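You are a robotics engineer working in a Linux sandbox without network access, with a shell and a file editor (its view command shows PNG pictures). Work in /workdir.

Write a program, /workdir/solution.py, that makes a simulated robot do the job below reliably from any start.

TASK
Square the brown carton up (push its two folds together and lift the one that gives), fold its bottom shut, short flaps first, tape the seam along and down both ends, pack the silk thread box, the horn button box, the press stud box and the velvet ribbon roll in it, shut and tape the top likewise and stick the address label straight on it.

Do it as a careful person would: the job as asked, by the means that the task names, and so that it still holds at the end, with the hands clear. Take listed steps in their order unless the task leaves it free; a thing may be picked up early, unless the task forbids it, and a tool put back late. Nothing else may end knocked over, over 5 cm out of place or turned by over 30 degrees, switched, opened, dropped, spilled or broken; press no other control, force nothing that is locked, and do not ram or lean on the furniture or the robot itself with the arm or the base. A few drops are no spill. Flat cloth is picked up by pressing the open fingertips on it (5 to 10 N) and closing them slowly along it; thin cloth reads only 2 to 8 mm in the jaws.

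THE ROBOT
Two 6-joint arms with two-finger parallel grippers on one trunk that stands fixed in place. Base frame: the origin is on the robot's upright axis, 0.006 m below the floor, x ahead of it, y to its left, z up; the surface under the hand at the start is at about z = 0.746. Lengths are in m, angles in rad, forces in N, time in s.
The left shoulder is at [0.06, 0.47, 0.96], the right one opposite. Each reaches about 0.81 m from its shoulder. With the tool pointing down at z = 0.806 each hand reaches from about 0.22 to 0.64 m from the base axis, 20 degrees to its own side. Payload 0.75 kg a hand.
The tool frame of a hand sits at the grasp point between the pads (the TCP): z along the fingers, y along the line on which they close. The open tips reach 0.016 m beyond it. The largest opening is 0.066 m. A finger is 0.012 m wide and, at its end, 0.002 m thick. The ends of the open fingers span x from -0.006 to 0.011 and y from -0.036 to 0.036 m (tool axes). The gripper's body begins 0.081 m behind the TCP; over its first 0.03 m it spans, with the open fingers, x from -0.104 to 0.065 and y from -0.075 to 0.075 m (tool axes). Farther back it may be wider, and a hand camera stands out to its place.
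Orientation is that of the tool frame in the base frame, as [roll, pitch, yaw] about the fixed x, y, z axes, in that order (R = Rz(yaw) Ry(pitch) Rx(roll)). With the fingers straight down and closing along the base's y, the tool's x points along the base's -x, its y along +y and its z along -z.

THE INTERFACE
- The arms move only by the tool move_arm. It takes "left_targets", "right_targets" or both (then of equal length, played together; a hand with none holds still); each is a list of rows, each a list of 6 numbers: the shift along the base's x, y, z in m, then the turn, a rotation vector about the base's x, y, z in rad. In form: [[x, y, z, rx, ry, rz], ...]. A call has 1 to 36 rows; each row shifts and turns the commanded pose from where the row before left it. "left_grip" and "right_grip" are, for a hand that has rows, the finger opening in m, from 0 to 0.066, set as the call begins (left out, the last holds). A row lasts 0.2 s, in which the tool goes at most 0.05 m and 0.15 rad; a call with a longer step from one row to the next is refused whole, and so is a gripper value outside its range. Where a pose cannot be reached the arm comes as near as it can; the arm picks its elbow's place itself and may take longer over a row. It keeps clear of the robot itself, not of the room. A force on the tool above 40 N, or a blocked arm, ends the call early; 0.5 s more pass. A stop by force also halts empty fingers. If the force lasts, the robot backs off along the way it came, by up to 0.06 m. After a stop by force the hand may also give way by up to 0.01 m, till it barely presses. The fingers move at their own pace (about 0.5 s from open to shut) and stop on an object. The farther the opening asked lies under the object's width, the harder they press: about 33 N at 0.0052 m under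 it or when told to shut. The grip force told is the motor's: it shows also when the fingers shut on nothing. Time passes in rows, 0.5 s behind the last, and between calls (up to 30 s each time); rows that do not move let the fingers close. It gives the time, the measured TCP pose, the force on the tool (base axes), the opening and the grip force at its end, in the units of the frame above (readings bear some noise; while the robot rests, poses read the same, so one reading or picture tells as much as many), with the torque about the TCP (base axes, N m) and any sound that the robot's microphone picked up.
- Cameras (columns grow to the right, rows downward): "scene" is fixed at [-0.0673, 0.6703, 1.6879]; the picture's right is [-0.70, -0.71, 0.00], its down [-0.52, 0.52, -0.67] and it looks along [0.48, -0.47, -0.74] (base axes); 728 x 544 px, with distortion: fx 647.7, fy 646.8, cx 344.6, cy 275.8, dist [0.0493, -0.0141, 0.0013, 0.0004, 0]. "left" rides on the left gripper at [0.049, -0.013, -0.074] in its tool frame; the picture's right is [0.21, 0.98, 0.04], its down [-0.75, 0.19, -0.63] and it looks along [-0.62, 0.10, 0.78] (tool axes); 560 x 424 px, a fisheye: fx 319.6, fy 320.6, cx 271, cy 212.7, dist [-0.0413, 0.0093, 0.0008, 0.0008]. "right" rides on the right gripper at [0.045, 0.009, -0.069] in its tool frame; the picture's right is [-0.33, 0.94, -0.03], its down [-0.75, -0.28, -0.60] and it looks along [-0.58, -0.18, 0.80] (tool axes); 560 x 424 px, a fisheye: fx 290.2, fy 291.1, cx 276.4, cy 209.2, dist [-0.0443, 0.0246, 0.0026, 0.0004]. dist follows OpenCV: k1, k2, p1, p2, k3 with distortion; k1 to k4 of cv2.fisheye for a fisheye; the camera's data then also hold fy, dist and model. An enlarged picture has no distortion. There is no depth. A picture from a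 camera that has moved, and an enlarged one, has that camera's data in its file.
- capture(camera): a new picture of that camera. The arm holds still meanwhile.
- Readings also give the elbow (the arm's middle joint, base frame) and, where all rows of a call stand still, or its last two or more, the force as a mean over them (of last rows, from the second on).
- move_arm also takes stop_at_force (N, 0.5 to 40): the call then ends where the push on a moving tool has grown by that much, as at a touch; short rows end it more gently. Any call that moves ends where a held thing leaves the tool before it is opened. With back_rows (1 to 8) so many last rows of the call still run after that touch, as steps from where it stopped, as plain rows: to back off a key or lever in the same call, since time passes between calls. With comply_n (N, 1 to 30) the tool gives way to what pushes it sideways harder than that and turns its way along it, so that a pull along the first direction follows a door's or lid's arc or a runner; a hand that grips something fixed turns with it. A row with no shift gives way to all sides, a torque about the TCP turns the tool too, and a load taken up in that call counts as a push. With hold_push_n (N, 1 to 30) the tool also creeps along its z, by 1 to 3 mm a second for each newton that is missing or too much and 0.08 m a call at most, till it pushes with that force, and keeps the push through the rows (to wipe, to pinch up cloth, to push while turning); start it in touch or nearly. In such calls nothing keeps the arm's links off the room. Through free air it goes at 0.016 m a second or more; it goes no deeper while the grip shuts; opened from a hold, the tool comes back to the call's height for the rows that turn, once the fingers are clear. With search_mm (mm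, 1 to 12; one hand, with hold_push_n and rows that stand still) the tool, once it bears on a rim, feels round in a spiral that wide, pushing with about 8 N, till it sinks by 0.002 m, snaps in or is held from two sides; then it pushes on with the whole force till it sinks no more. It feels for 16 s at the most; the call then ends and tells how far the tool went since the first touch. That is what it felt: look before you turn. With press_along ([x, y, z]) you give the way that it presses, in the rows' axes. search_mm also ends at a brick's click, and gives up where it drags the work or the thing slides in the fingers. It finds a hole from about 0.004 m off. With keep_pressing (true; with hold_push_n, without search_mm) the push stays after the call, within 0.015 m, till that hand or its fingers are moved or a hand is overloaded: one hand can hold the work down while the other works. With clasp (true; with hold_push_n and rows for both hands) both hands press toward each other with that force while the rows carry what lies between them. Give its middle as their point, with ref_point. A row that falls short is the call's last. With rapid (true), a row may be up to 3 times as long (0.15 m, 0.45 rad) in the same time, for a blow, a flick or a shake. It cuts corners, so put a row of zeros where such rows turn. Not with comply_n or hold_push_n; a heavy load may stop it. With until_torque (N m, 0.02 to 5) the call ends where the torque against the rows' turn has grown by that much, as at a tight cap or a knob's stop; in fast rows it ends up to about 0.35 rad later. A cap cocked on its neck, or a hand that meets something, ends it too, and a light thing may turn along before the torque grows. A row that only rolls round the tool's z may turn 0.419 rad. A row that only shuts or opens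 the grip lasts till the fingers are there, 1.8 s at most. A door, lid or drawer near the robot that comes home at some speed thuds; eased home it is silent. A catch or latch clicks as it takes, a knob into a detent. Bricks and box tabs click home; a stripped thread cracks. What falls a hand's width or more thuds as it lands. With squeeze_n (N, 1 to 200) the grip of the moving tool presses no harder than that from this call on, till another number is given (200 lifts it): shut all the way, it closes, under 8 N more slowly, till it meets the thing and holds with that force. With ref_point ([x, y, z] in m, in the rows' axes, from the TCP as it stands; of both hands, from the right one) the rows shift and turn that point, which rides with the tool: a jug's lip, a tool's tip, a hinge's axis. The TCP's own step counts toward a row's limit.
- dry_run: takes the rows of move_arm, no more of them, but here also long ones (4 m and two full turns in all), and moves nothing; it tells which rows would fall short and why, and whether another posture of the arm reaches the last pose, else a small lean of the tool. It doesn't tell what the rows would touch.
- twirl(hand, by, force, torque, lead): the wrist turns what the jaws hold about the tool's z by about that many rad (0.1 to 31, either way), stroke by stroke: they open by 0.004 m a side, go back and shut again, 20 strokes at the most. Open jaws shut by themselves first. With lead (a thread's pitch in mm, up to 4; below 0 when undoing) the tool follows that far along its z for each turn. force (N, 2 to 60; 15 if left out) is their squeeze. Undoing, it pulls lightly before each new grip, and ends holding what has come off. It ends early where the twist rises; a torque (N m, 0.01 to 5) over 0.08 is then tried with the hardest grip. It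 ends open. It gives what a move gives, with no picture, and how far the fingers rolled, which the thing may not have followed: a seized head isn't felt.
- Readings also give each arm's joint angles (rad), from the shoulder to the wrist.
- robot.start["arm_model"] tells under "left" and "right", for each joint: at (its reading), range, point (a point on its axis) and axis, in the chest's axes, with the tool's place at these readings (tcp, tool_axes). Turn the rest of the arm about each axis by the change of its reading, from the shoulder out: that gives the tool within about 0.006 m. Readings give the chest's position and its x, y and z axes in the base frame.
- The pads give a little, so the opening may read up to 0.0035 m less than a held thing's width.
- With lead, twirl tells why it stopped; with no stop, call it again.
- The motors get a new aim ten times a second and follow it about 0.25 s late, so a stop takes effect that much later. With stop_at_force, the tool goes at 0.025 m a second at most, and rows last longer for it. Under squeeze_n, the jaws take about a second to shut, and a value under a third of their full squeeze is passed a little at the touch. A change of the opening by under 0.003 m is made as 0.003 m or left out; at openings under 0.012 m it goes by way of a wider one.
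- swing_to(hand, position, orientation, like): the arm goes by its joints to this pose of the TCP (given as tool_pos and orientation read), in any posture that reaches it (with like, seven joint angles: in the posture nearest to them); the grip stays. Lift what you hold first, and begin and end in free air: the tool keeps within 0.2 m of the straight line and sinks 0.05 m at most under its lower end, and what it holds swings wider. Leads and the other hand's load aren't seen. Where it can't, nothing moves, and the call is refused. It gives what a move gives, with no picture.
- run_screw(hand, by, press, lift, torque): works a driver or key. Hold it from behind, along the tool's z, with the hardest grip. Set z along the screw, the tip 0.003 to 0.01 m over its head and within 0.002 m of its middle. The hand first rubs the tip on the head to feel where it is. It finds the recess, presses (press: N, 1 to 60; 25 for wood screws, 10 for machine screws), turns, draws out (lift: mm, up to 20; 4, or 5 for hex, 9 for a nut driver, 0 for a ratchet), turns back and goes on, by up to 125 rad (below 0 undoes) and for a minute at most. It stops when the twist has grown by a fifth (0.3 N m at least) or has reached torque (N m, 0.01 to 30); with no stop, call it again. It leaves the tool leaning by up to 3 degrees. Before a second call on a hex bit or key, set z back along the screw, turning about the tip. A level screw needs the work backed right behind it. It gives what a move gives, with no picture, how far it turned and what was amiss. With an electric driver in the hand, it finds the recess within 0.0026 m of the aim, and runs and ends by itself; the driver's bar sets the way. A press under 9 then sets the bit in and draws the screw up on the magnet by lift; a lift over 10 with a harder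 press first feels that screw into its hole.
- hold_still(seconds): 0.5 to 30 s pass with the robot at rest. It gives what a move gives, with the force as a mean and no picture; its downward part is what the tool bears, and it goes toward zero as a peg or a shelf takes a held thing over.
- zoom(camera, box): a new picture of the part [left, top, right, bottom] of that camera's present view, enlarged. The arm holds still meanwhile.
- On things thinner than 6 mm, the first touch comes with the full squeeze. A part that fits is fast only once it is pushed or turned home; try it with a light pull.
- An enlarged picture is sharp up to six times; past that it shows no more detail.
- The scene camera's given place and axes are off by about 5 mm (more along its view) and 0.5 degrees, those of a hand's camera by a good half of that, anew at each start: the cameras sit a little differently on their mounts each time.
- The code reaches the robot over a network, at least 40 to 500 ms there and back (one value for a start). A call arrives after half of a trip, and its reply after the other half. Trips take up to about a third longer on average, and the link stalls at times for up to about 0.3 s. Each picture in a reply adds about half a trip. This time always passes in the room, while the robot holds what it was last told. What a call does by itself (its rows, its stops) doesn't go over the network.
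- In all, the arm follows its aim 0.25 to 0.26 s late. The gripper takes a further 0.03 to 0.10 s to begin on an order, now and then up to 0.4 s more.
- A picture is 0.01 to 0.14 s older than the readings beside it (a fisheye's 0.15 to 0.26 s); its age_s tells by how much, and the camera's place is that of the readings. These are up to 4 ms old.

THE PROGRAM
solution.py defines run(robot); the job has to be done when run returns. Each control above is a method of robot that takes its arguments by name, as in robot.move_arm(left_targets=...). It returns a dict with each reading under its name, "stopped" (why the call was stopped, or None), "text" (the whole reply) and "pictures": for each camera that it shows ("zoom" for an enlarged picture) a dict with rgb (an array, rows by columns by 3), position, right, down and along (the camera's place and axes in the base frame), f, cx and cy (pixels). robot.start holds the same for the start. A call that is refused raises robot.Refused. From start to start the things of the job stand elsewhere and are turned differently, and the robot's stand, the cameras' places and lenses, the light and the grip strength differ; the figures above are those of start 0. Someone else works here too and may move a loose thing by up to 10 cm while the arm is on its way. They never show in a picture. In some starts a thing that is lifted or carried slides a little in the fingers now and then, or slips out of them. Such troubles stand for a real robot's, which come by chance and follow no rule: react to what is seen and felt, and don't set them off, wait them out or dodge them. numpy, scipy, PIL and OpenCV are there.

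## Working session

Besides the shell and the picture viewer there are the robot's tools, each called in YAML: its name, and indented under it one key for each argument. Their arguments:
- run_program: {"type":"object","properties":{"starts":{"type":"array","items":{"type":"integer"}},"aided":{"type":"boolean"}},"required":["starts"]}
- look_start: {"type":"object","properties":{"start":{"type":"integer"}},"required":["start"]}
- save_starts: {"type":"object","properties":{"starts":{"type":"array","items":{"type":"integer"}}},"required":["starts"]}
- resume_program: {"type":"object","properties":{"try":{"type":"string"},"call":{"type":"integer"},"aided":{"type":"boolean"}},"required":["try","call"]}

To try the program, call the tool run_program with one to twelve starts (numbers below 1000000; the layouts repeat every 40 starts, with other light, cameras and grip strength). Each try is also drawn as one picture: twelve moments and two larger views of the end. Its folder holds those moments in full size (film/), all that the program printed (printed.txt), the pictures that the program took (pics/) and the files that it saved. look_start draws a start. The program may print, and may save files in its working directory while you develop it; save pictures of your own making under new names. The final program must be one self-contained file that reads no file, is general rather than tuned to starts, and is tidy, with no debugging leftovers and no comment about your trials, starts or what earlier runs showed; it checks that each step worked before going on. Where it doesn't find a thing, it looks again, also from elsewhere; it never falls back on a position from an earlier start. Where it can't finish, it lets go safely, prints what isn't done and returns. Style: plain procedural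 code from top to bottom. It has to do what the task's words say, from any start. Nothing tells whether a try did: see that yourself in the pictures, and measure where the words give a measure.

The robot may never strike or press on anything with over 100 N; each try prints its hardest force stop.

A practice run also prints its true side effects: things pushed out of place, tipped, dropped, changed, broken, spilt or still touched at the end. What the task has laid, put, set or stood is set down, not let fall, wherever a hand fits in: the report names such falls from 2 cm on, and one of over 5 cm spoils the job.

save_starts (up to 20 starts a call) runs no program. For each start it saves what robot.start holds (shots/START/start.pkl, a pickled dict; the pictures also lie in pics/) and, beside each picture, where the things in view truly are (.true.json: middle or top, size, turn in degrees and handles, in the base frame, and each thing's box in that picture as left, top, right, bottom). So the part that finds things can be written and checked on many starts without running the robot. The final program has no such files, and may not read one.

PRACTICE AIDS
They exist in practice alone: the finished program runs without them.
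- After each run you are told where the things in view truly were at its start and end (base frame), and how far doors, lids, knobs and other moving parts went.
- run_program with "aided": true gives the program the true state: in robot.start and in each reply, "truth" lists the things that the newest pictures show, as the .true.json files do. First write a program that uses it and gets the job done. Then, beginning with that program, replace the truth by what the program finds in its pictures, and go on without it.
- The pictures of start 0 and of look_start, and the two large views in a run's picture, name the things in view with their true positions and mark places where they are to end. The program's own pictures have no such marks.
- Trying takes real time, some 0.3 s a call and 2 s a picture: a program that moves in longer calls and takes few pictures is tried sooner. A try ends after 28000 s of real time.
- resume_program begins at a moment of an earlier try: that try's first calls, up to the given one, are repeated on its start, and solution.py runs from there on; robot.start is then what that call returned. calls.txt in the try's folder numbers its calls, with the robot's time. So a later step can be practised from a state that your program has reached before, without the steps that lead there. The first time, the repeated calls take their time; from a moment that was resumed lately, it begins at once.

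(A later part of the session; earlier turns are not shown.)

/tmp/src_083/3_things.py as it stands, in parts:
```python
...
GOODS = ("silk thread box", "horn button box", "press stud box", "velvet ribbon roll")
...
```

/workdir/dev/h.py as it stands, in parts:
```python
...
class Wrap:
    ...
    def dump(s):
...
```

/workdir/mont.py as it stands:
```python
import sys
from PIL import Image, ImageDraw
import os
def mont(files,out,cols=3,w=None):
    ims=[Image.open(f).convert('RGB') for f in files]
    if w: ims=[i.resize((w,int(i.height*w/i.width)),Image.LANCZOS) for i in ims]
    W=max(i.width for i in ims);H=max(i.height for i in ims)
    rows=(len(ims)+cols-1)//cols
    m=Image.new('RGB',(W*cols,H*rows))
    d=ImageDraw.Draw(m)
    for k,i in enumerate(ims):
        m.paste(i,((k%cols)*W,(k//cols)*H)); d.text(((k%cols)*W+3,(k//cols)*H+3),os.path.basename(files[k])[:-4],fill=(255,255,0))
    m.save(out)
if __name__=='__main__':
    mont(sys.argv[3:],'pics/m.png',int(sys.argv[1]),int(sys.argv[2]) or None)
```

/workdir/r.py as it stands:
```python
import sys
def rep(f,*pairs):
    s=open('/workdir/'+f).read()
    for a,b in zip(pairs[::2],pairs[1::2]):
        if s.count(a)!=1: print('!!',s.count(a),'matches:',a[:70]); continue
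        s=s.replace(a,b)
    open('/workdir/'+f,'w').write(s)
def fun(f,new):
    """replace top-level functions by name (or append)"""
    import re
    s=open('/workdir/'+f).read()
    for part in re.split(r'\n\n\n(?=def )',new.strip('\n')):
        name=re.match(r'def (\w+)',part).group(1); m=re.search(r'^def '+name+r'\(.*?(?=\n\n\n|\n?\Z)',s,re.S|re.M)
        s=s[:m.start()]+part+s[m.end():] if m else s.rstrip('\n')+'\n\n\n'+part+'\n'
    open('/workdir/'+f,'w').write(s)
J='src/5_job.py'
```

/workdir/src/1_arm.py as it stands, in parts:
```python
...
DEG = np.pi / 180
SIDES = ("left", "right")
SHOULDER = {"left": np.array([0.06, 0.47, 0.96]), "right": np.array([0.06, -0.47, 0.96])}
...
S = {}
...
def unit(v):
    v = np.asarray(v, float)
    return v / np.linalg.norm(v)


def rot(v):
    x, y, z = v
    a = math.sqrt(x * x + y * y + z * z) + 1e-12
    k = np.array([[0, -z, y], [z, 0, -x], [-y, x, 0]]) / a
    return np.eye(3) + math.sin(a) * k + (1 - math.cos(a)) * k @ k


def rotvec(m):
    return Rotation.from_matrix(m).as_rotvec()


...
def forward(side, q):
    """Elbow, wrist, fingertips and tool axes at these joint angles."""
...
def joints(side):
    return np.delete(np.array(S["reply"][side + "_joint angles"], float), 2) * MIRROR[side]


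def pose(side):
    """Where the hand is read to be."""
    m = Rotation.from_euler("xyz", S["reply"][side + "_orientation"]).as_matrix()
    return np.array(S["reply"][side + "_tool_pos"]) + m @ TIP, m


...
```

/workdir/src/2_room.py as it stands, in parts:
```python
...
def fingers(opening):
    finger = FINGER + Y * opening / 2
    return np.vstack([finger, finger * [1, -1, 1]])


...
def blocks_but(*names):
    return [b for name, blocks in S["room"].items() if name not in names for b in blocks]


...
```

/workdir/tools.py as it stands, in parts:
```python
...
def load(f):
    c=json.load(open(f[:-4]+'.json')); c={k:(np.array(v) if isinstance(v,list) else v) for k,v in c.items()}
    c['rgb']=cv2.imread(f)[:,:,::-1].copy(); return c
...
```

View /workdir/pics/m.png

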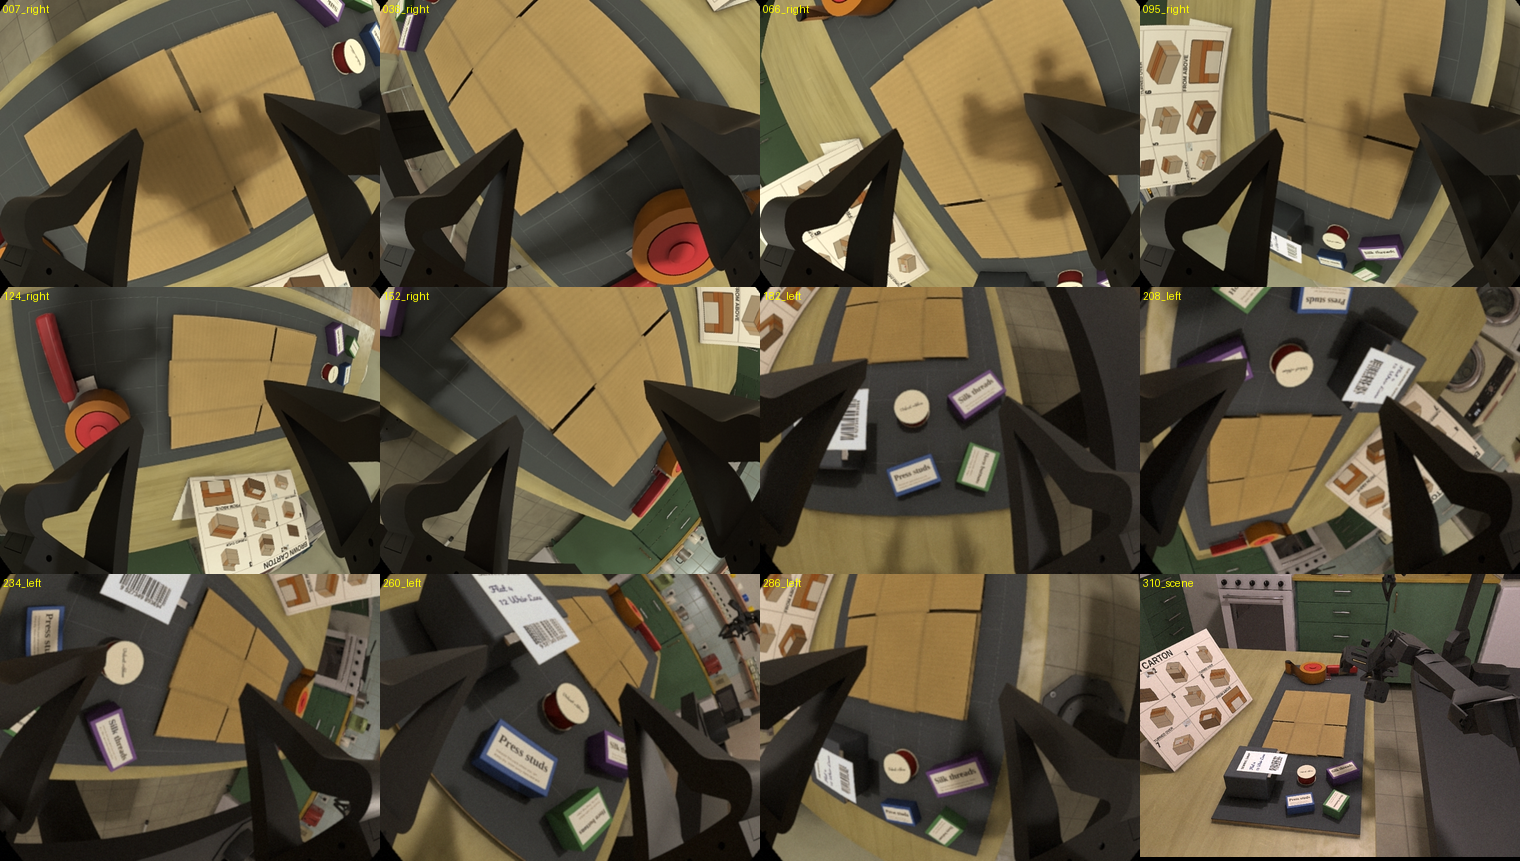

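```bash
cd /workdir && cat > src/4_sight.py <<'EOF'


# ---------------------------------------------------------------- fitting edges to pictures
# Edges are an array of short strokes, each a pair of points.

def project(camera, points):
    x, y, z = np.moveaxis((points - camera["position"]) @ camera["axes"], -1, 0)
    k = camera.get("dist")
    if camera.get("model") == "fisheye":
        r = np.hypot(x, y) + 1e-12
        t = np.minimum(np.arctan2(r, z), 1.5)
        s = t * (1 + k[0] * t ** 2 + k[1] * t ** 4 + k[2] * t ** 6 + k[3] * t ** 8) / r
        x, y = x * s, y * s
    else:
        x, y = x / np.maximum(z, 1e-3), y / np.maximum(z, 1e-3)
        if k is not None:
            r = np.minimum(x * x + y * y, 1.2)
            s = 1 + k[0] * r + k[1] * r ** 2 + k[4] * r ** 3
            x, y = x * s + 2 * k[2] * x * y + k[3] * (r + 2 * x * x), y * s + k[2] * (r + 2 * y * y) + 2 * k[3] * x * y
    return np.stack([camera["cx"] + camera["f"] * x, camera["cy"] + camera.get("fy", camera["f"]) * y], -1)


def sample(image, pixels):
    return cv2.remap(image, pixels.astype(np.float32), None, cv2.INTER_LINEAR)


def strokes(o, m, *chains):
    """Edges along chains of corners, which are in mm along the axes m from o."""
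    found = []
    for chain in chains:
        for a, b in zip(np.array(chain), np.array(chain[1:])):
            n = max(2, round(np.linalg.norm(b - a) / 8.3))
            found.append((a + np.outer((np.arange(n) + 0.5) / n, b - a))[:, None] + np.outer([0, 1], unit(b - a)))
    return o + np.vstack(found) @ m.T / 1000


def hidden(eye, points, blocks):
    """Which points lie behind blocks."""
    if not blocks:
        return np.zeros(len(points), bool)
    c, m, half = (np.array(v) for v in zip(*blocks))
    start, ray = (eye - c[:, None]) @ m, (points - eye) @ m + 1e-12
    ends = (-half[:, None] - start) / ray, (half[:, None] - start) / ray
    enter, leave = np.minimum(*ends).max(-1), np.maximum(*ends).min(-1)
    return ((enter < leave) & (leave > 0) & (enter < 1 - 0.007 / np.linalg.norm(points - eye, axis=1))).any(0)


def in_view(camera, points, blocks):
    free = sample(camera["free"], project(camera, points)[None])[0] > 0.9
    return free & ~hidden(camera["position"], points, [*blocks, *camera["robot"]])


def crossings(camera, pixels, normals, reach, signed):
    """How clearly an edge crosses each normal, from 0 to 1, at each pixel within reach.
    A signed edge must get brighter along the normal."""
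    places = pixels[:, None] + normals[:, None] * np.arange(-reach, reach + 1)[:, None]
    gx, gy = (sample(slope, places) for slope in camera["slopes"])
    nx, ny = normals.T[..., None, None]
    across, along = gx * nx + gy * ny, gy * nx - gx * ny
    steep = across[..., 0] if signed else np.abs(across).max(-1)
    clear = np.maximum(steep - 1.5 * np.abs(along).max(-1), 0) * (steep >= ndimage.maximum_filter1d(steep, 3))
    return clear / (clear + (0.04 if signed else 0.012))


def fit(model, mean, cov, signed=False, rounds=2):
    """Bring edges onto those in the pictures. model(values) lists (camera, edges, hiding blocks) for each picture;
    mean and cov tell what is known of the values. Gives the new mean and cov, and how much of the edges was found."""
    root, random = np.linalg.cholesky(cov), np.random.default_rng(0)
    n = len(mean)
    u, info, found = np.zeros(n), np.eye(n), np.zeros(1)
    for scope in (1, 0.25, 0.1)[:rounds]:
        views, *nudged = (model(mean + root @ (u + d)) for d in np.vstack([np.zeros(n), np.eye(n) * 0.01]))
        rows, traced = [], []
        for i, (camera, edges, blocks) in enumerate(views):
            seen = in_view(camera, edges[:, 0], blocks)
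            if seen.any():
                pixels, ahead = project(camera, edges[seen]).swapaxes(0, 1)
                normals = (ahead - pixels)[:, ::-1] * [-1, 1] / np.linalg.norm(ahead - pixels, axis=1, keepdims=True)
                rows.append(np.column_stack([((project(v[i][0], v[i][1][seen, 0]) - pixels) * normals).sum(1) * 100 for v in nudged]))
                traced.append((camera, pixels, normals))
        if not rows:
            break
        slope = np.vstack(rows)
        reach = int(min(70, 8 + 2.5 * scope * np.percentile(np.linalg.norm(slope, axis=1), 90)))
        clear = np.vstack([crossings(*t, reach, signed) for t in traced]).astype(np.float32)
        steps, each = np.arange(-reach, reach + 1), np.arange(len(slope))
        tries = random.normal(0, scope, (3000, n)) * np.linspace(0, 1.6, 3000)[:, None] ** 0.5
        for blur, keep in ((reach / 8 + 1.5, 60), (reach / 20 + 1.5, 20), (1.2, 8)):
            near = clear[:, None] * np.exp(-0.5 * ((steps - steps[:, None]) / blur) ** 2).astype(np.float32)
            pull, weight = steps[near.argmax(2)], near.max(2)
            weight[:, [0, -1]] = 0

            def look_up(table):
                return table[each, np.clip(np.rint(tries @ slope.T), -reach, reach).astype(int) + reach]

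            for _ in range(5):
                tries = tries[np.argsort(((tries + u) ** 2).sum(1) - 2 * look_up(weight).sum(1))[:keep]]
                weighted = look_up(weight)[:, None] * slope.T / (2 * blur) ** 2
                infos = weighted @ slope + np.eye(n)
                tries = np.linalg.solve(infos, weighted @ look_up(pull)[..., None] - u[:, None])[..., 0]
        u, info, found = u + tries[0], infos[0], look_up(weight)[0]
    return mean + root @ u, root @ np.linalg.inv(info) @ root.T, found


def board_edges(o, b):
    return strokes(o, b, [(180, 430, 0), (-180, 430, 0), (-180, -430, 0), (180, -430, 0), (180, 430, 0)])


def flat_edges(o, k):
    """The outline of the flat carton, from the middle of its left fold; the dark board is to its left."""
    half = [[(125.5, -4, 3), (125.5, -146, 3)], [(125.5, -154, 12), (125.5, -356, 12)], [(0, 1.5, 6), (46, 1.5, 6)],
            [(54, -2, 6), (120, -2, 6)], [(120, -358, 11), (54, -358, 11)], [(46, -361, 11), (0, -361, 11)],
            [(120, -147, 10), (54, -147, 10)], [(54, -153, 12), (120, -153, 12)]]
    return strokes(o, k, *half, *([(-x, y, z) for x, y, z in chain[::-1]] for chain in half))
EOF
cat > vt.py <<'EOF'
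import pickle,glob,sys,json,time,os
for _f in sorted(glob.glob('/workdir/src/*.py')): exec(compile(open(_f).read(),_f,'exec'))
np.set_printoptions(precision=2,suppress=True,linewidth=200)
def rdir(run): return glob.glob(f'/workdir/runs/{run}' + ('' if 'start' in run else '*'))[0]
def states(run):
    f=open(rdir(run)+'/state.pkl','rb'); o={}
    while True:
        try: i,d=pickle.load(f); o[i]=d
        except EOFError: return o
def loadpic(f):
    c=json.load(open(f[:-4]+'.json')); c={k:(np.array(v) if isinstance(v,list) else v) for k,v in c.items()}
    c['rgb']=cv2.imread(f)[:,:,::-1].copy(); return c
def draw(views,scale=1,col=(0,255,0),ims=None):
    out=[]
    for i,(c,e,b) in enumerate(views):
        im=ims[i] if ims else cv2.resize((255*(c['rgb']/255.)**0.7).astype(np.uint8),None,fx=scale,fy=scale)
        s=in_view(c,e[:,0],b)
        for u in (project(c,e[s,0])+0.5)*scale-0.5: cv2.circle(im,tuple(np.rint(u*16).astype(int).tolist()),14,col,-1,cv2.LINE_AA,4)
        out.append(im)
    return out
def tile(ims,cols=3,w=None):
    w=w or ims[0].shape[1]; ims=[cv2.resize(i,(w,round(i.shape[0]*w/i.shape[1])),interpolation=cv2.INTER_AREA) for i in ims]; h=max(i.shape[0] for i in ims)
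    o=np.zeros((h*-(-len(ims)//cols),w*cols,3),np.uint8)
    for j,i in enumerate(ims): o[j//cols*h:j//cols*h+i.shape[0],j%cols*w:(j%cols+1)*w]=i
    cv2.imwrite('/workdir/pics/m.png',o[:,:,::-1])
EOF
cat > dev/c1.py <<'EOF'
exec(open('/workdir/vt.py').read())
def prep(pic,side,op=0.066):
    c=dict(pic,axes=np.column_stack([pic['right'],pic['down'],pic['along']]),robot=[])
    sh=np.log(cv2.GaussianBlur(pic['rgb'].astype(np.float32),(0,0),1.0)+15)
    free=np.ones(sh.shape[:2],np.float32); p,m=pose(side)
    for f in np.split(fingers(op),2):
        cv2.fillConvexPoly(free,cv2.convexHull(project(c,p+f@m.T).astype(np.int32)),0)
    c['free']=cv2.erode(free,np.ones((13,13)),borderValue=0)
    c['slopes']=[cv2.Sobel(sh,-1,*d)/8*c['free'][...,None] for d in((1,0),(0,1))]
    return c
run=sys.argv[1]; st=states(run); pics=[l.split() for l in open(rdir(run)+'/printed.txt') if l.startswith('PIC')]
files=[f for f in sorted(glob.glob(rdir(run)+'/pics/*.png')) if '000_' not in f and 'scene' not in f]
print(len(pics),len(files)); out=[]; ims=[]
for j,((_,n,side),f) in enumerate(zip(pics,files[-len(pics):])):
    S.update(st[int(n)]); c=prep(loadpic(f),side); E=np.vstack([board_edges(*S['board']),flat_edges(*S['flat'])]); B=blocks_but('board','walls','leaflet')
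    def model(v): return [(dict(c,position=c['position']+v[:3],axes=rot(v[3:])@c['axes']),E,B)]
    t=time.time(); v,C,fo=fit(model,np.zeros(6),np.diag(np.r_[[.008]*3,[.04]*3]**2),True,3)
    if j%8==0: print(j,side,v[:3]*1000,np.degrees(v[3:]),np.sqrt(np.diag(C))*1000,len(fo),fo.mean().round(2),round(time.time()-t,1))
    out.append(dict(side=side,q=joints(side),drag=S[side]['drag'],pose=pose(side),p=c['position'],m=c['axes'],v=v,C=C,found=fo.mean(),n=len(fo),board=S['board']))
    if j%15==0: im=draw(model(v))[0]; im[c['free']<.5,2]+=60; ims.append(im)
tile(ims); pickle.dump(out,open(f'/tmp/{run}.pkl','wb')); print(np.array([o['found'] for o in out]))
EOF
python3 dev/c1.py 086_start3
```

```text
88 88
0 right [ 8.07 -3.67  2.87] [ 1.48  2.32 -0.59] [1.76 1.12 0.76 4.24 5.8  2.77] 178 0.57 0.0
8 right [ 0.99 -4.86  1.83] [2.2  1.13 0.1 ] [2.2  1.33 1.34 3.77 7.05 3.78] 166 0.65 0.0
16 right [ 0.65 -6.72 -5.86] [ 1.05  1.4  -1.53] [2.23 2.01 2.01 4.98 8.81 5.88] 165 0.65 0.0
24 right [ 3.73 -6.12 -3.94] [ 0.88  2.52 -1.53] [2.42 1.18 1.47 3.76 6.88 2.24] 203 0.68 0.0
32 right [ 6.57 -1.02  1.46] [ 2.35  0.99 -0.1 ] [2.   1.33 1.02 3.04 4.82 2.33] 280 0.67 0.0
40 right [11.77 -2.69  1.32] [ 2.25  2.64 -0.8 ] [1.12 0.87 1.46 4.61 4.39 2.01] 205 0.61 0.0
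48 left [5.49 3.74 0.84] [-2.24  3.17  1.36] [3.43 2.59 1.79 7.22 8.22 4.84] 175 0.58 0.0
56 left [ 3.89  4.66 -7.35] [-0.58  1.92  4.25] [1.59 1.24 1.69 2.51 4.86 2.35] 275 0.57 0.1
64 left [ 1.11  6.66 -7.95] [-1.62  2.94  3.31] [2.8  1.18 1.39 3.92 6.66 3.34] 247 0.61 0.0
72 left [11.91 10.75 -2.97] [-1.18  1.68  4.31] [2.88 0.61 0.92 2.1  7.43 2.5 ] 251 0.54 0.0
80 left [12.61  7.58 -7.11] [-0.12  3.81  2.56] [1.76 1.58 1.91 4.43 6.64 2.67] 181 0.6 0.0
[0.57 0.63 0.68 0.66 0.66 0.62 0.66 0.67 0.65 0.65 0.65 0.6  0.59 0.65 0.66 0.71 0.65 0.67 0.66 0.69 0.62 0.67 0.63 0.66 0.68 0.61 0.58 0.63 0.65 0.63 0.68 0.6  0.67 0.6  0.65 0.75 0.67 0.63 0.62
 0.6  0.61 0.7  0.66 0.6  0.57 0.62 0.59 0.6  0.58 0.6  0.59 0.7  0.73 0.71 0.62 0.66 0.57 0.67 0.6  0.61 0.6  0.64 0.54 0.61 0.61 0.64 0.54 0.6  0.6  0.57 0.62 0.61 0.54 0.61 0.59 0.57 0.61 0.6
 0.55 0.62 0.6  0.62 0.67 0.57 0.57 0.65 0.67 0.57]
```

View /workdir/pics/m.png

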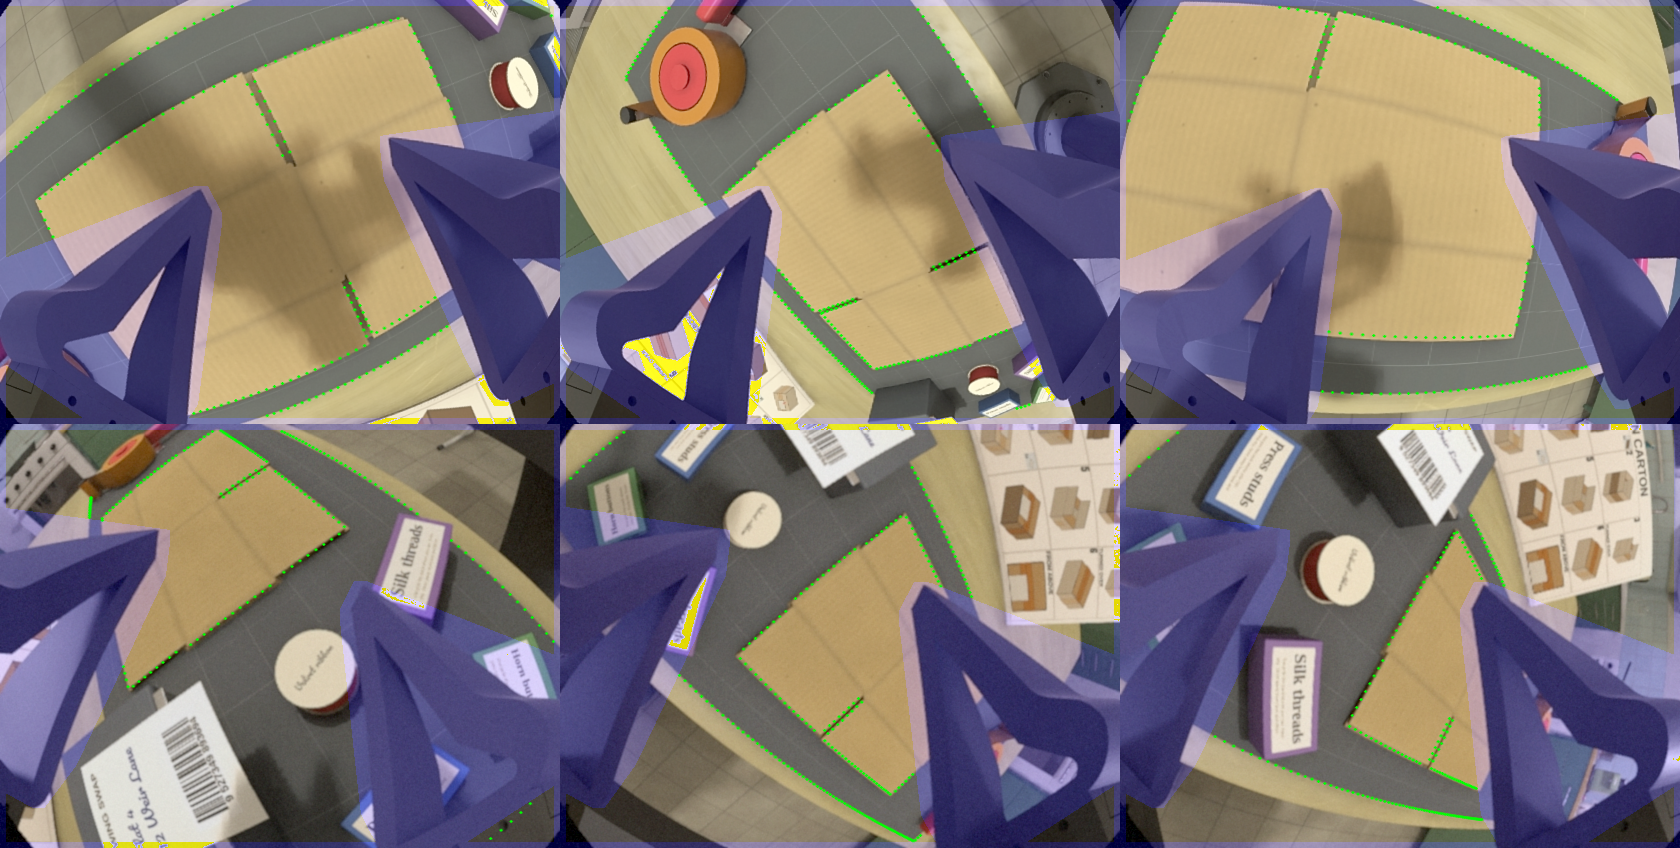

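```bash
cd /workdir && cat > dev/c2.py <<'EOF'
exec(open('/workdir/dev/c1.py').read().split('run=sys')[0])
half = [[(125.5, -4, 3), (125.5, -146, 3)], [(125.5, -154, 12), (125.5, -356, 12)], [(0, 1.5, 6), (46, 1.5, 6)],
            [(54, -2, 6), (120, -2, 6)], [(120, -358, 11), (54, -358, 11)], [(46, -361, 11), (0, -361, 11)],
            [(120, -147, 10), (54, -147, 10)], [(54, -153, 12), (120, -153, 12)]]
ch=half+[[(-x, y, z) for x, y, z in chain[::-1]] for chain in half]
bd=[(180, 430, 0), (-180, 430, 0), (-180, -430, 0), (180, -430, 0), (180, 430, 0)]
for run in sys.argv[1:]:
    st=states(run); pics=[l.split() for l in open(rdir(run)+'/printed.txt') if l.startswith('PIC')]
    files=[f for f in sorted(glob.glob(rdir(run)+'/pics/*.png')) if '000_' not in f and 'scene' not in f]
    out=pickle.load(open(f'/tmp/{run}.pkl','rb')); N=48; H=np.eye(N)/25; g=np.zeros(N)
    for j in range(32,40): H[j,j]+=1e4 if j%2 or j in(34,38) else 0
    for o,(_,n,side),f in zip(out,pics,files[-len(pics):]):
        S.update(st[int(n)]); c=prep(loadpic(f),side); v=o['v']; c=dict(c,position=c['position']+v[:3],axes=rot(v[3:])@c['axes']); B=blocks_but('board','walls','leaflet')
        A=[];r=[]
        for i,(F,cn) in enumerate([(S['flat'],x) for x in ch]+[(S['board'],bd[k:k+2]) for k in range(4)]):
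            e=strokes(*F,cn); e=e[in_view(c,e[:,0],B)]
            if len(e)<2: continue
            u,a=project(c,e).swapaxes(0,1); nn=(a-u)[:,::-1]*[-1,1]/np.linalg.norm(a-u,axis=1,keepdims=True)
            cl=crossings(c,u,nn,4,True); ok=cl.max(1)>0.4; t=unit(e[0,1]-e[0,0]); J=np.zeros((len(e),N+6))
            for k,d in enumerate((np.cross(Z,t),Z)): J[:,2*i+k]=((project(c,e[:,0]+d*0.001)-u)*nn).sum(1)
            if i<16: J[:,40]=((project(c,e[:,0]+np.cross(Z,e[:,0]-S['board'][0])*DEG*0.1)-u)*nn).sum(1)*10
            for k,d in enumerate(np.eye(6)*0.001): J[:,N+k]=((project(dict(c,position=c['position']+d[:3],axes=rot(d[3:])@c['axes']),e[:,0])-u)*nn).sum(1)
            A.append(J[ok]); r.append(cl.argmax(1)[ok]-4.)
        A=np.vstack(A); r=np.concatenate(r); P=A[:,N:]; A=A[:,:N]; K=np.linalg.solve(P.T@P+np.eye(6)*0.01,P.T)
        A=A-P@(K@A); H+=A.T@A; g+=A.T@r
    s=np.linalg.solve(H,g); print(run,'out',s[0:40:2].round(1),s[40].round(2)); print('   z',s[1:32:2].round(1))
EOF
python3 dev/c1.py 086_start9 | tail -3;python3 dev/c1.py 086_start12 | tail -3; python3 dev/c2.py 086_start3 086_start9 086_start12
```

```text
[0.65 0.61 0.64 0.58 0.63 0.67 0.64 0.61 0.59 0.65 0.6  0.65 0.64 0.62 0.58 0.59 0.63 0.59 0.65 0.64 0.61 0.64 0.64 0.63 0.64 0.57 0.58 0.7  0.62 0.66 0.61 0.58 0.58 0.61 0.62 0.57 0.7  0.63 0.64
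 0.65 0.64 0.6  0.63 0.6  0.56 0.69 0.65 0.57 0.67 0.67 0.63 0.65 0.61 0.78 0.68 0.65 0.71 0.69 0.69 0.64 0.66 0.63 0.64 0.68 0.62 0.6  0.6  0.64 0.62 0.69 0.68 0.63 0.63 0.66 0.62 0.59 0.6  0.63
 0.66 0.61 0.75 0.57 0.64 0.64 0.65 0.66 0.66 0.66]
[0.6  0.65 0.61 0.59 0.57 0.63 0.67 0.6  0.61 0.6  0.64 0.64 0.67 0.66 0.67 0.63 0.64 0.6  0.63 0.62 0.62 0.64 0.65 0.53 0.53 0.61 0.66 0.62 0.67 0.63 0.63 0.61 0.65 0.68 0.61 0.57 0.64 0.69 0.54
 0.61 0.63 0.68 0.62 0.5  0.57 0.52 0.57 0.65 0.67 0.64 0.61 0.69 0.66 0.67 0.66 0.75 0.71 0.73 0.73 0.73 0.64 0.63 0.66 0.66 0.7  0.56 0.61 0.76 0.6  0.66 0.63 0.68 0.63 0.66 0.71 0.66 0.65 0.58
 0.66 0.68 0.55 0.63 0.74 0.66 0.66 0.64 0.52 0.57]
086_start3 out [-0.6  1.   0.2  0.  -1.3 -0.2  0.1  0.6  1.8  2.4  0.2  0.  -1.4 -0.2  0.2  0.8 -0.6 -0.   0.8  0. ] 0.0
   z [6.  1.8 1.9 2.5 3.9 2.9 3.5 2.3 3.2 1.8 1.9 2.5 3.6 2.8 3.5 2.1]
086_start9 out [ 1.   2.1 -0.3 -0.4 -0.8  0.3  0.4  0.3  0.5  1.1 -0.2 -0.4 -1.1  0.1  0.3  0.5 -0.8 -0.   1.6  0. ] 0.05
   z [5.6 2.  2.3 3.1 3.5 2.5 3.7 2.5 4.1 2.5 2.4 3.2 4.  2.6 4.2 2.6]
086_start12 out [ 1.2  1.6 -0.2 -0.5 -0.4  0.6  0.6  0.1  0.4  0.9 -0.2 -0.3 -0.7  0.5  0.5  0.3 -1.5 -0.   0.7 -0. ] 0.14
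   z [5.1 2.  1.9 2.8 2.4 1.3 3.1 1.5 4.2 1.9 1.9 2.7 3.  1.5 3.8 1.9]
```

```bash
cd /workdir && python3 - <<'EOF'
from r import *
s=open('src/4_sight.py').read()
i=s.index('    half = [[(125.5'); j=s.index('    return strokes(o, k, *half')
s=s[:i]+'''    half = [[(126, -4, 6), (126, -146, 8)], [(126.5, -154, 13), (126.5, -356, 13)], [(0, 1.5, 7), (46, 1.5, 7)],
            [(54, -2.3, 7.5), (120, -2.3, 7.5)], [(120, -357, 13), (54, -357, 13)], [(46, -361, 12.5), (0, -361, 12.5)],
            [(120, -147.3, 12.5), (54, -147.3, 12.5)], [(54, -152.6, 13), (120, -152.6, 13)]]
'''+s[j:]
open('src/4_sight.py','w').write(s)
EOF
for s in 3 9 12; do python3 dev/c1.py 086_start$s >/dev/null; done
cat > dev/c3.py <<'EOF'
exec(open('/workdir/vt.py').read())
def axes(side,q):
    e,w,p,m=forward(side,q); b=rot(Z*q[0]); a=b@rot(Y*(q[1]+q[2]))
    return [Z,b@Y,b@Y,a@Z,a@rot(Z*q[3])@Y,m@Z],[SHOULDER[side]]*2+[e,w,w,w]
def torques(side,q):
    e,w,p,m=forward(side,q); A,O=axes(side,q)
    ms=[(1,0.8,SHOULDER[side]+(e-SHOULDER[side])*0.68),(2,0.75,e+(w-e)*0.62),(5,0.9,w+m@[-0.01,0,0.07])]
    return np.array([sum(np.cross(c-O[i],-9.8*k*Z)@A[i] for j,k,c in ms if j>=i) for i in range(6)])
def cols(o):
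    A,O=axes(o['side'],o['q']); p=o['p']; m=o['pose'][1]; tw=lambda a,c:np.r_[np.cross(a,p-c),a]
    J=[tw(a,c) for a,c in zip(A,O)]; t=torques(o['side'],o['q']); tr=lambda a:np.r_[a,0,0,0]
    return dict(off=(J,.03),flex=([j*x for j,x in zip(J,t)][1:],.02),lash=([j*np.tanh(x/TT) for j,x in zip(J,t)][1:],.01),drag=([j*x for j,x in zip(J,o['drag'])],.01),
      gain=([j*x for j,x in zip(J,o['q']-[0,0,1.5,0,1,0])],.01),sin=([j*np.sin(x) for j,x in zip(J,o['q'])],.01),cos=([j*np.cos(x) for j,x in zip(J,o['q'])],.01),
      mt=([tr(a) for a in m.T],.003),mr=([tw(a,p) for a in m.T],.006),bt=([tr(a) for a in np.eye(3)],.003),br=([tw(a,O[0]) for a in (X,Y)],.01),yaw=([tw(Z,o['board'][0])],.005))
def reg(D,keys,show=True):
    cs=[cols(o) for o in D]; A=[np.column_stack([v for k in keys for v in c[k][0]]) for c in cs]; sg=np.array([cs[0][k][1] for k in keys for v in cs[0][k][0]])
    W=[np.linalg.inv(o['C']/4+np.diag([.0005]*3+[.002]*3)**2) for o in D]; w=np.ones(len(D))
    for _ in range(4):
        s=np.linalg.solve(sum(x*a.T@k@a for x,a,k in zip(w,A,W))+np.diag(sg**-2),sum(x*a.T@k@o['v'] for x,a,k,o in zip(w,A,W,D)))
        R=np.array([o['v']-a@s for a,o in zip(A,D)]); ch=np.array([r@k@r for r,k in zip(R,W)]); w=1/(1+ch/np.median(ch)/6)
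    print(D[0]['side'],'+'.join(keys),'chi',np.mean(ch).round(1),'mm',(R[:,:3].std(0)*1000).round(1),'deg',np.degrees(R[:,3:].std(0)).round(2)); i=0; t=''
    for k in keys: n=len(cs[0][k][0]); t+=f' {k}{(s[i:i+n]*1000).round(1)}'; i+=n
    if show: print('   ',' '.join(t.split()))
TT=0.05
if __name__=='__main__':
  for run in (3,9,12):
    out=pickle.load(open(f'/tmp/086_start{run}.pkl','rb'))
    for side in SIDES:
        D=[o for o in out if o['side']==side]; b=['off','mt','mr','yaw']
        if run==3:
            for e in ([],['flex'],['flex','lash'],['flex','drag'],['flex','gain'],['flex','sin','cos'],['flex','bt','br']): reg(D,b+e,False)
        reg(D,b+['flex','lash','drag'])
EOF
python3 dev/c3.py
```

```text
left off+mt+mr+yaw chi 14.6 mm [3.1 1.6 1.8] deg [0.26 0.52 0.23]
left off+mt+mr+yaw+flex chi 13.8 mm [3.1 1.6 1.8] deg [0.23 0.48 0.23]
left off+mt+mr+yaw+flex+lash chi 13.8 mm [3.  1.6 1.8] deg [0.23 0.48 0.23]
left off+mt+mr+yaw+flex+drag chi 13.7 mm [3.  1.6 1.8] deg [0.22 0.48 0.23]
left off+mt+mr+yaw+flex+gain chi 12.2 mm [2.9 1.5 1.8] deg [0.21 0.48 0.23]
left off+mt+mr+yaw+flex+sin+cos chi 11.9 mm [2.9 1.5 1.8] deg [0.2  0.47 0.23]
left off+mt+mr+yaw+flex+bt+br chi 11.3 mm [3.  1.5 1.8] deg [0.21 0.49 0.23]
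left off+mt+mr+yaw+flex+lash+drag chi 13.7 mm [3.  1.6 1.8] deg [0.22 0.48 0.23]
    off[ 20.8 2.3 -2.9 -49.9 28.3 -23.8] mt[-2.6 1.1 3.6] mr[-4. 1.1 -1.4] yaw[-6.2] flex[-0.2 0.1 -6.3 -2. -1.6] lash[ 0.3 -0.3 -1. -0.6 -1.1] drag[-0.4 -0. -0.1 -0.4 0.3 0.1]
right off+mt+mr+yaw chi 14.3 mm [1.4 1.  1.2] deg [0.11 0.14 0.14]
right off+mt+mr+yaw+flex chi 12.8 mm [1.4 1.1 1.2] deg [0.13 0.18 0.14]
right off+mt+mr+yaw+flex+lash chi 12.8 mm [1.4 1.1 1.2] deg [0.13 0.18 0.14]
right off+mt+mr+yaw+flex+drag chi 12.3 mm [1.3 1.1 1.2] deg [0.13 0.18 0.14]
right off+mt+mr+yaw+flex+gain chi 8.2 mm [1.1 0.9 1.2] deg [0.14 0.18 0.2 ]
right off+mt+mr+yaw+flex+sin+cos chi 8.1 mm [1.1 1.  1.2] deg [0.14 0.19 0.19]
right off+mt+mr+yaw+flex+bt+br chi 2.9 mm [0.7 0.6 0.9] deg [0.11 0.13 0.13]
right off+mt+mr+yaw+flex+lash+drag chi 12.2 mm [1.3 1.1 1.2] deg [0.13 0.18 0.14]
    off[-18.4 14.7 -14.1 38.8 27.8 -4.7] mt[-2. 0.3 0.6] mr[ 3.5 -2.5 -0.3] yaw[8.] flex[-0.9 0.6 -4.6 -2.3 0.1] lash[ 1.6 -1.6 -0.8 -0.4 2.2] drag[-0.8 -0.2 -0. -0.4 -0.3 -0.3]
left off+mt+mr+yaw+flex+lash+drag chi 10.1 mm [1.7 1.6 1.1] deg [0.16 0.22 0.11]
    off[ 9.3 6.9 -1.8 -12.8 19.5 31.7] mt[ 1.6 0.9 -4.9] mr[-2.8 -2.9 1.2] yaw[-5.2] flex[ -0.5 -0.8 -11.8 -0.6 -1.1] lash[ 0.8 -0.2 -0.1 0.9 0.2] drag[-0.7 -0.4 -0.5 -0.1 -0.7 0.2]
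right off+mt+mr+yaw+flex+lash+drag chi 4.5 mm [1.4 0.8 0.5] deg [0.1  0.16 0.09]
    off[-20.8 2.4 -1.1 46.8 21.5 -41.6] mt[ 1.8 -0.6 0.7] mr[-3.1 -5. -1.5] yaw[2.2] flex[-0.3 -1.6 -4.6 -3.9 1.6] lash[ 0.3 -0.1 -0.2 0.6 0.1] drag[-0.3 -0.2 -0.1 0.3 -0.1 -0.1]
left off+mt+mr+yaw+flex+lash+drag chi 8.7 mm [1.3 1.4 1. ] deg [0.13 0.21 0.1 ]
    off[-11.5 8.2 -0.5 39. 1.9 -9.4] mt[ 3.8 2.7 -3.8] mr[-3.5 -3. -1.2] yaw[1.3] flex[-0.5 -0.7 -8.6 -2.5 2.7] lash[ 0.9 -0.1 0.3 1.3 1.9] drag[-0.1 -0.1 0. -0.8 -0.5 -0.3]
right off+mt+mr+yaw+flex+lash+drag chi 12.2 mm [1.8 1.2 1.1] deg [0.14 0.24 0.13]
    off[-3.1 13.9 -5.3 -7.4 35.8 18.4] mt[4.6 3.3 3.7] mr[-1. 1.1 0.6] yaw[9.9] flex[-1.3 -2.5 -6.5 0.9 -9.1] lash[ 1.5 -0.6 -2. -0.3 -1.1] drag[-0.9 -0.2 0.1 -0.6 -0. -0.4]
```

```bash
cd /workdir && cat > /tmp/a.py <<'EOF'
__name__='x'
exec(open('/workdir/dev/c3.py').read())
for run in (3,9,12):
    out=pickle.load(open(f'/tmp/086_start{run}.pkl','rb'))
    for side in SIDES:
        D=[o for o in out if o['side']==side]; b=['off','mt','mr','bt','br']
        reg(D,b,False); reg(D,b+['flex']); reg(D,b+['flex','gain','lash','drag'],False)
EOF
python3 /tmp/a.py | sed 's/off+mt+mr+bt+br//'
```

```text
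left  chi 11.4 mm [3.  1.5 1.8] deg [0.21 0.49 0.23]
left +flex chi 11.3 mm [3.  1.5 1.8] deg [0.21 0.49 0.23]
    off[ 13.1 6.3 3.4 -51.3 27.3 -25.7] mt[-2.5 1.2 2.7] mr[-3.9 1.9 -1.4] bt[ 7.1 1.6 -0. ] br[-6. -8.9] flex[ 0.1 0.3 2. -1.4 -8.2]
left +flex+gain+lash+drag chi 10.4 mm [2.9 1.4 1.8] deg [0.2  0.48 0.22]
right  chi 3.0 mm [0.7 0.6 0.9] deg [0.12 0.13 0.13]
right +flex chi 2.9 mm [0.7 0.6 0.9] deg [0.11 0.13 0.13]
    off[-14.3 -7.6 1.3 37.6 26.6 -8.9] mt[-1.7 0.2 0.8] mr[ 4.4 -2.3 -0.3] bt[ 6.1 -0.4 1.6] br[0.8 7.6] flex[ 0.3 0.1 0.5 0.8 10.1]
right +flex+gain+lash+drag chi 2.7 mm [0.7 0.6 0.9] deg [0.1  0.13 0.12]
left  chi 7.8 mm [1.7 1.5 1.2] deg [0.15 0.23 0.1 ]
left +flex chi 7.7 mm [1.7 1.5 1.2] deg [0.15 0.23 0.1 ]
    off[ 3.7 2. 6.7 -16. 18.6 31.7] mt[ 1.8 0.9 -5. ] mr[-2.3 -2.7 1.1] bt[ 5.2 0.6 -0.6] br[-1.3 -7.6] flex[ 0. -0.6 -1.2 1.6 3.7]
left +flex+gain+lash+drag chi 6.6 mm [1.6 1.3 1.1] deg [0.15 0.22 0.12]
right  chi 3.8 mm [1.4 0.8 0.5] deg [0.09 0.17 0.1 ]
right +flex chi 3.7 mm [1.4 0.8 0.5] deg [0.1  0.17 0.09]
    off[-18.6 -4. 2. 47. 21. -41.9] mt[ 2. -0.6 -0. ] mr[-3.3 -5. -1.5] bt[ 2.3 0.2 -0.9] br[ 0.4 -0.9] flex[ 0.1 -0.9 -1.5 -0.2 5. ]
right +flex+gain+lash+drag chi 3.5 mm [1.3 0.7 0.5] deg [0.1  0.16 0.09]
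left  chi 5.1 mm [1.3 1.2 0.8] deg [0.11 0.2  0.09]
left +flex chi 5.2 mm [1.3 1.2 0.8] deg [0.11 0.19 0.09]
    off[-10.9 2.6 2.6 35.4 -0.3 -9.8] mt[ 4. 2.8 -3.5] mr[-3. -3.2 -1.3] bt[ 0.9 -1.3 1.8] br[ 4.1 -2.6] flex[-0.3 0.5 -0.4 -1.6 7.9]
left +flex+gain+lash+drag chi 4.7 mm [1.3 1.2 0.8] deg [0.1  0.19 0.1 ]
right  chi 3.9 mm [1.3 0.7 0.9] deg [0.12 0.19 0.11]
right +flex chi 3.9 mm [1.3 0.7 0.9] deg [0.12 0.19 0.11]
    off[ 2.6 -4. 1.5 -7.2 34.8 13.7] mt[5. 3. 3.] mr[-0.4 1.1 0.4] bt[ 5.8 0.3 -0.1] br[-0.2 1.6] flex[-0. -0.6 -1.3 2.3 -3.3]
right +flex+gain+lash+drag chi 3.6 mm [1.2 0.7 0.9] deg [0.12 0.19 0.1 ]
```

```bash
cd /workdir && cat r.py; cat > /tmp/a.py <<'EOF'
exec(open('/workdir/vt.py').read())
st=states('086_start9'); E=[]
for n,d in st.items():
    S.update(d)
    for s in SIDES:
        p,m=pose(s); a,b=forward(s,joints(s))[2:]; E.append(np.r_[(p-a)*1000,np.degrees(rotvec(m@b.T))])
print(np.mean(E,0),np.std(E,0),np.abs(E).max(0)); print(S['reply']['left_joint angles'],S['reply']['left_tool_pos'],S['reply'].keys())
import glob
for s in range(20):
    T={}
    for f in glob.glob(f'shots/{s}/pics/*.true.json'):
        t=json.load(open(f)); T.update({x['name']:x for x in (t if isinstance(t,list) else t['things'])})
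    print(s,[(np.array(T[n]['size'])*1000).round().astype(int).tolist()+[T[n]['tilt']] for n in GOODS if n in T],end='; ' if s%2==0 else '\n')
EOF
python3 /tmp/a.py | tr -d ','; ls runs/084_start9/pics/*.png | tr '\n' ' ' | sed 's/runs.084_start9.pics.//g'; python3 mont.py 3 560 $(ls runs/084_start9/pics/*right.png | tail -3)
```

```text
import sys
def rep(f,*pairs):
    s=open('/workdir/'+f).read()
    for a,b in zip(pairs[::2],pairs[1::2]):
        if s.count(a)!=1: print('!!',s.count(a),'matches:',a[:70]); continue
        s=s.replace(a,b)
    open('/workdir/'+f,'w').write(s)
def fun(f,new):
    """replace top-level functions by name (or append)"""
    import re
    s=open('/workdir/'+f).read()
    for part in re.split(r'\n\n\n(?=def )',new.strip('\n')):
        name=re.match(r'def (\w+)',part).group(1); m=re.search(r'^def '+name+r'\(.*?(?=\n\n\n|\n?\Z)',s,re.S|re.M)
        s=s[:m.start()]+part+s[m.end():] if m else s.rstrip('\n')+'\n\n\n'+part+'\n'
    open('/workdir/'+f,'w').write(s)
J='src/5_job.py'
[ 0.06  0.08 -0.1   0.   -0.    0.01] [0.31 0.27 0.33 0.06 0.08 0.06] [0.72 0.75 1.05 0.17 0.21 0.19]
[0.267 0.935 0.0 0.904 1.11 1.346 2.393] [0.579 0.1471 0.9153] dict_keys(['stopped' 'text' 'time' 'left_tool_pos' 'left_orientation' 'left_contact_force' 'left_mean force' 'left_wrist_torque' 'left_grip_width' 'left_grasp_force' 'left_joint angles' 'left_elbow' 'right_tool_pos' 'right_orientation' 'right_contact_force' 'right_mean force' 'right_wrist_torque' 'right_grip_width' 'right_grasp_force' 'right_joint angles' 'right_elbow' 'chest position' 'chest axes'])
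0 [[90 48 34 0] [63 51 32 0] [74 44 28 0] [52 52 28 0]]; 1 [[79 42 30 0] [56 45 28 0] [65 39 24 0] [56 56 27 0]]
2 [[83 44 31 0] [59 47 29 0] [69 41 26 0] [51 51 28 0]]; 3 [[81 43 31 0] [57 46 29 0] [67 40 25 0] [50 50 27 0]]
4 [[79 42 30 0] [56 45 28 0] [65 39 24 0] [48 48 28 0]]; 5 [[83 44 31 0] [58 47 29 0] [68 41 25 0] [52 52 30 0]]
6 [[89 47 33 0] [63 50 31 0] [73 44 27 0] [55 55 29 0]]; 7 [[85 45 32 0] [60 48 30 0] [70 42 26 0] [55 55 30 0]]
8 [[86 46 32 0] [61 49 30 0] [71 43 26 0] [55 55 26 0]]; 9 [[90 48 34 0] [64 51 32 0] [74 45 28 0] [53 53 28 0]]
10 [[89 47 34 0] [63 50 32 0] [74 44 27 0] [52 52 28 0]]; 11 [[86 46 32 0] [61 49 30 0] [71 43 26 0] [50 50 28 0]]
12 [[85 45 32 0] [60 48 30 0] [70 42 26 0] [55 55 29 0]]; 13 [[79 42 30 0] [56 45 28 0] [65 39 24 0] [50 50 27 0]]
14 [[90 48 34 0] [63 51 32 0] [74 44 28 0] [50 50 29 0]]; 15 [[83 44 31 0] [59 47 29 0] [69 41 25 0] [50 50 28 0]]
16 [[91 48 34 0] [64 51 32 0] [75 45 28 0] [54 54 29 0]]; 17 [[85 45 32 0] [60 48 30 0] [70 42 26 0] [50 50 29 0]]
18 [[91 48 34 0] [65 52 32 0] [75 45 28 0] [56 56 26 0]]; 19 [[81 43 31 0] [57 46 29 0] [67 40 25 0] [50 50 29 0]]
338_scene.png 345_scene.png 374_scene.png 376_right.png 385_right.png 419_scene.png 
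```

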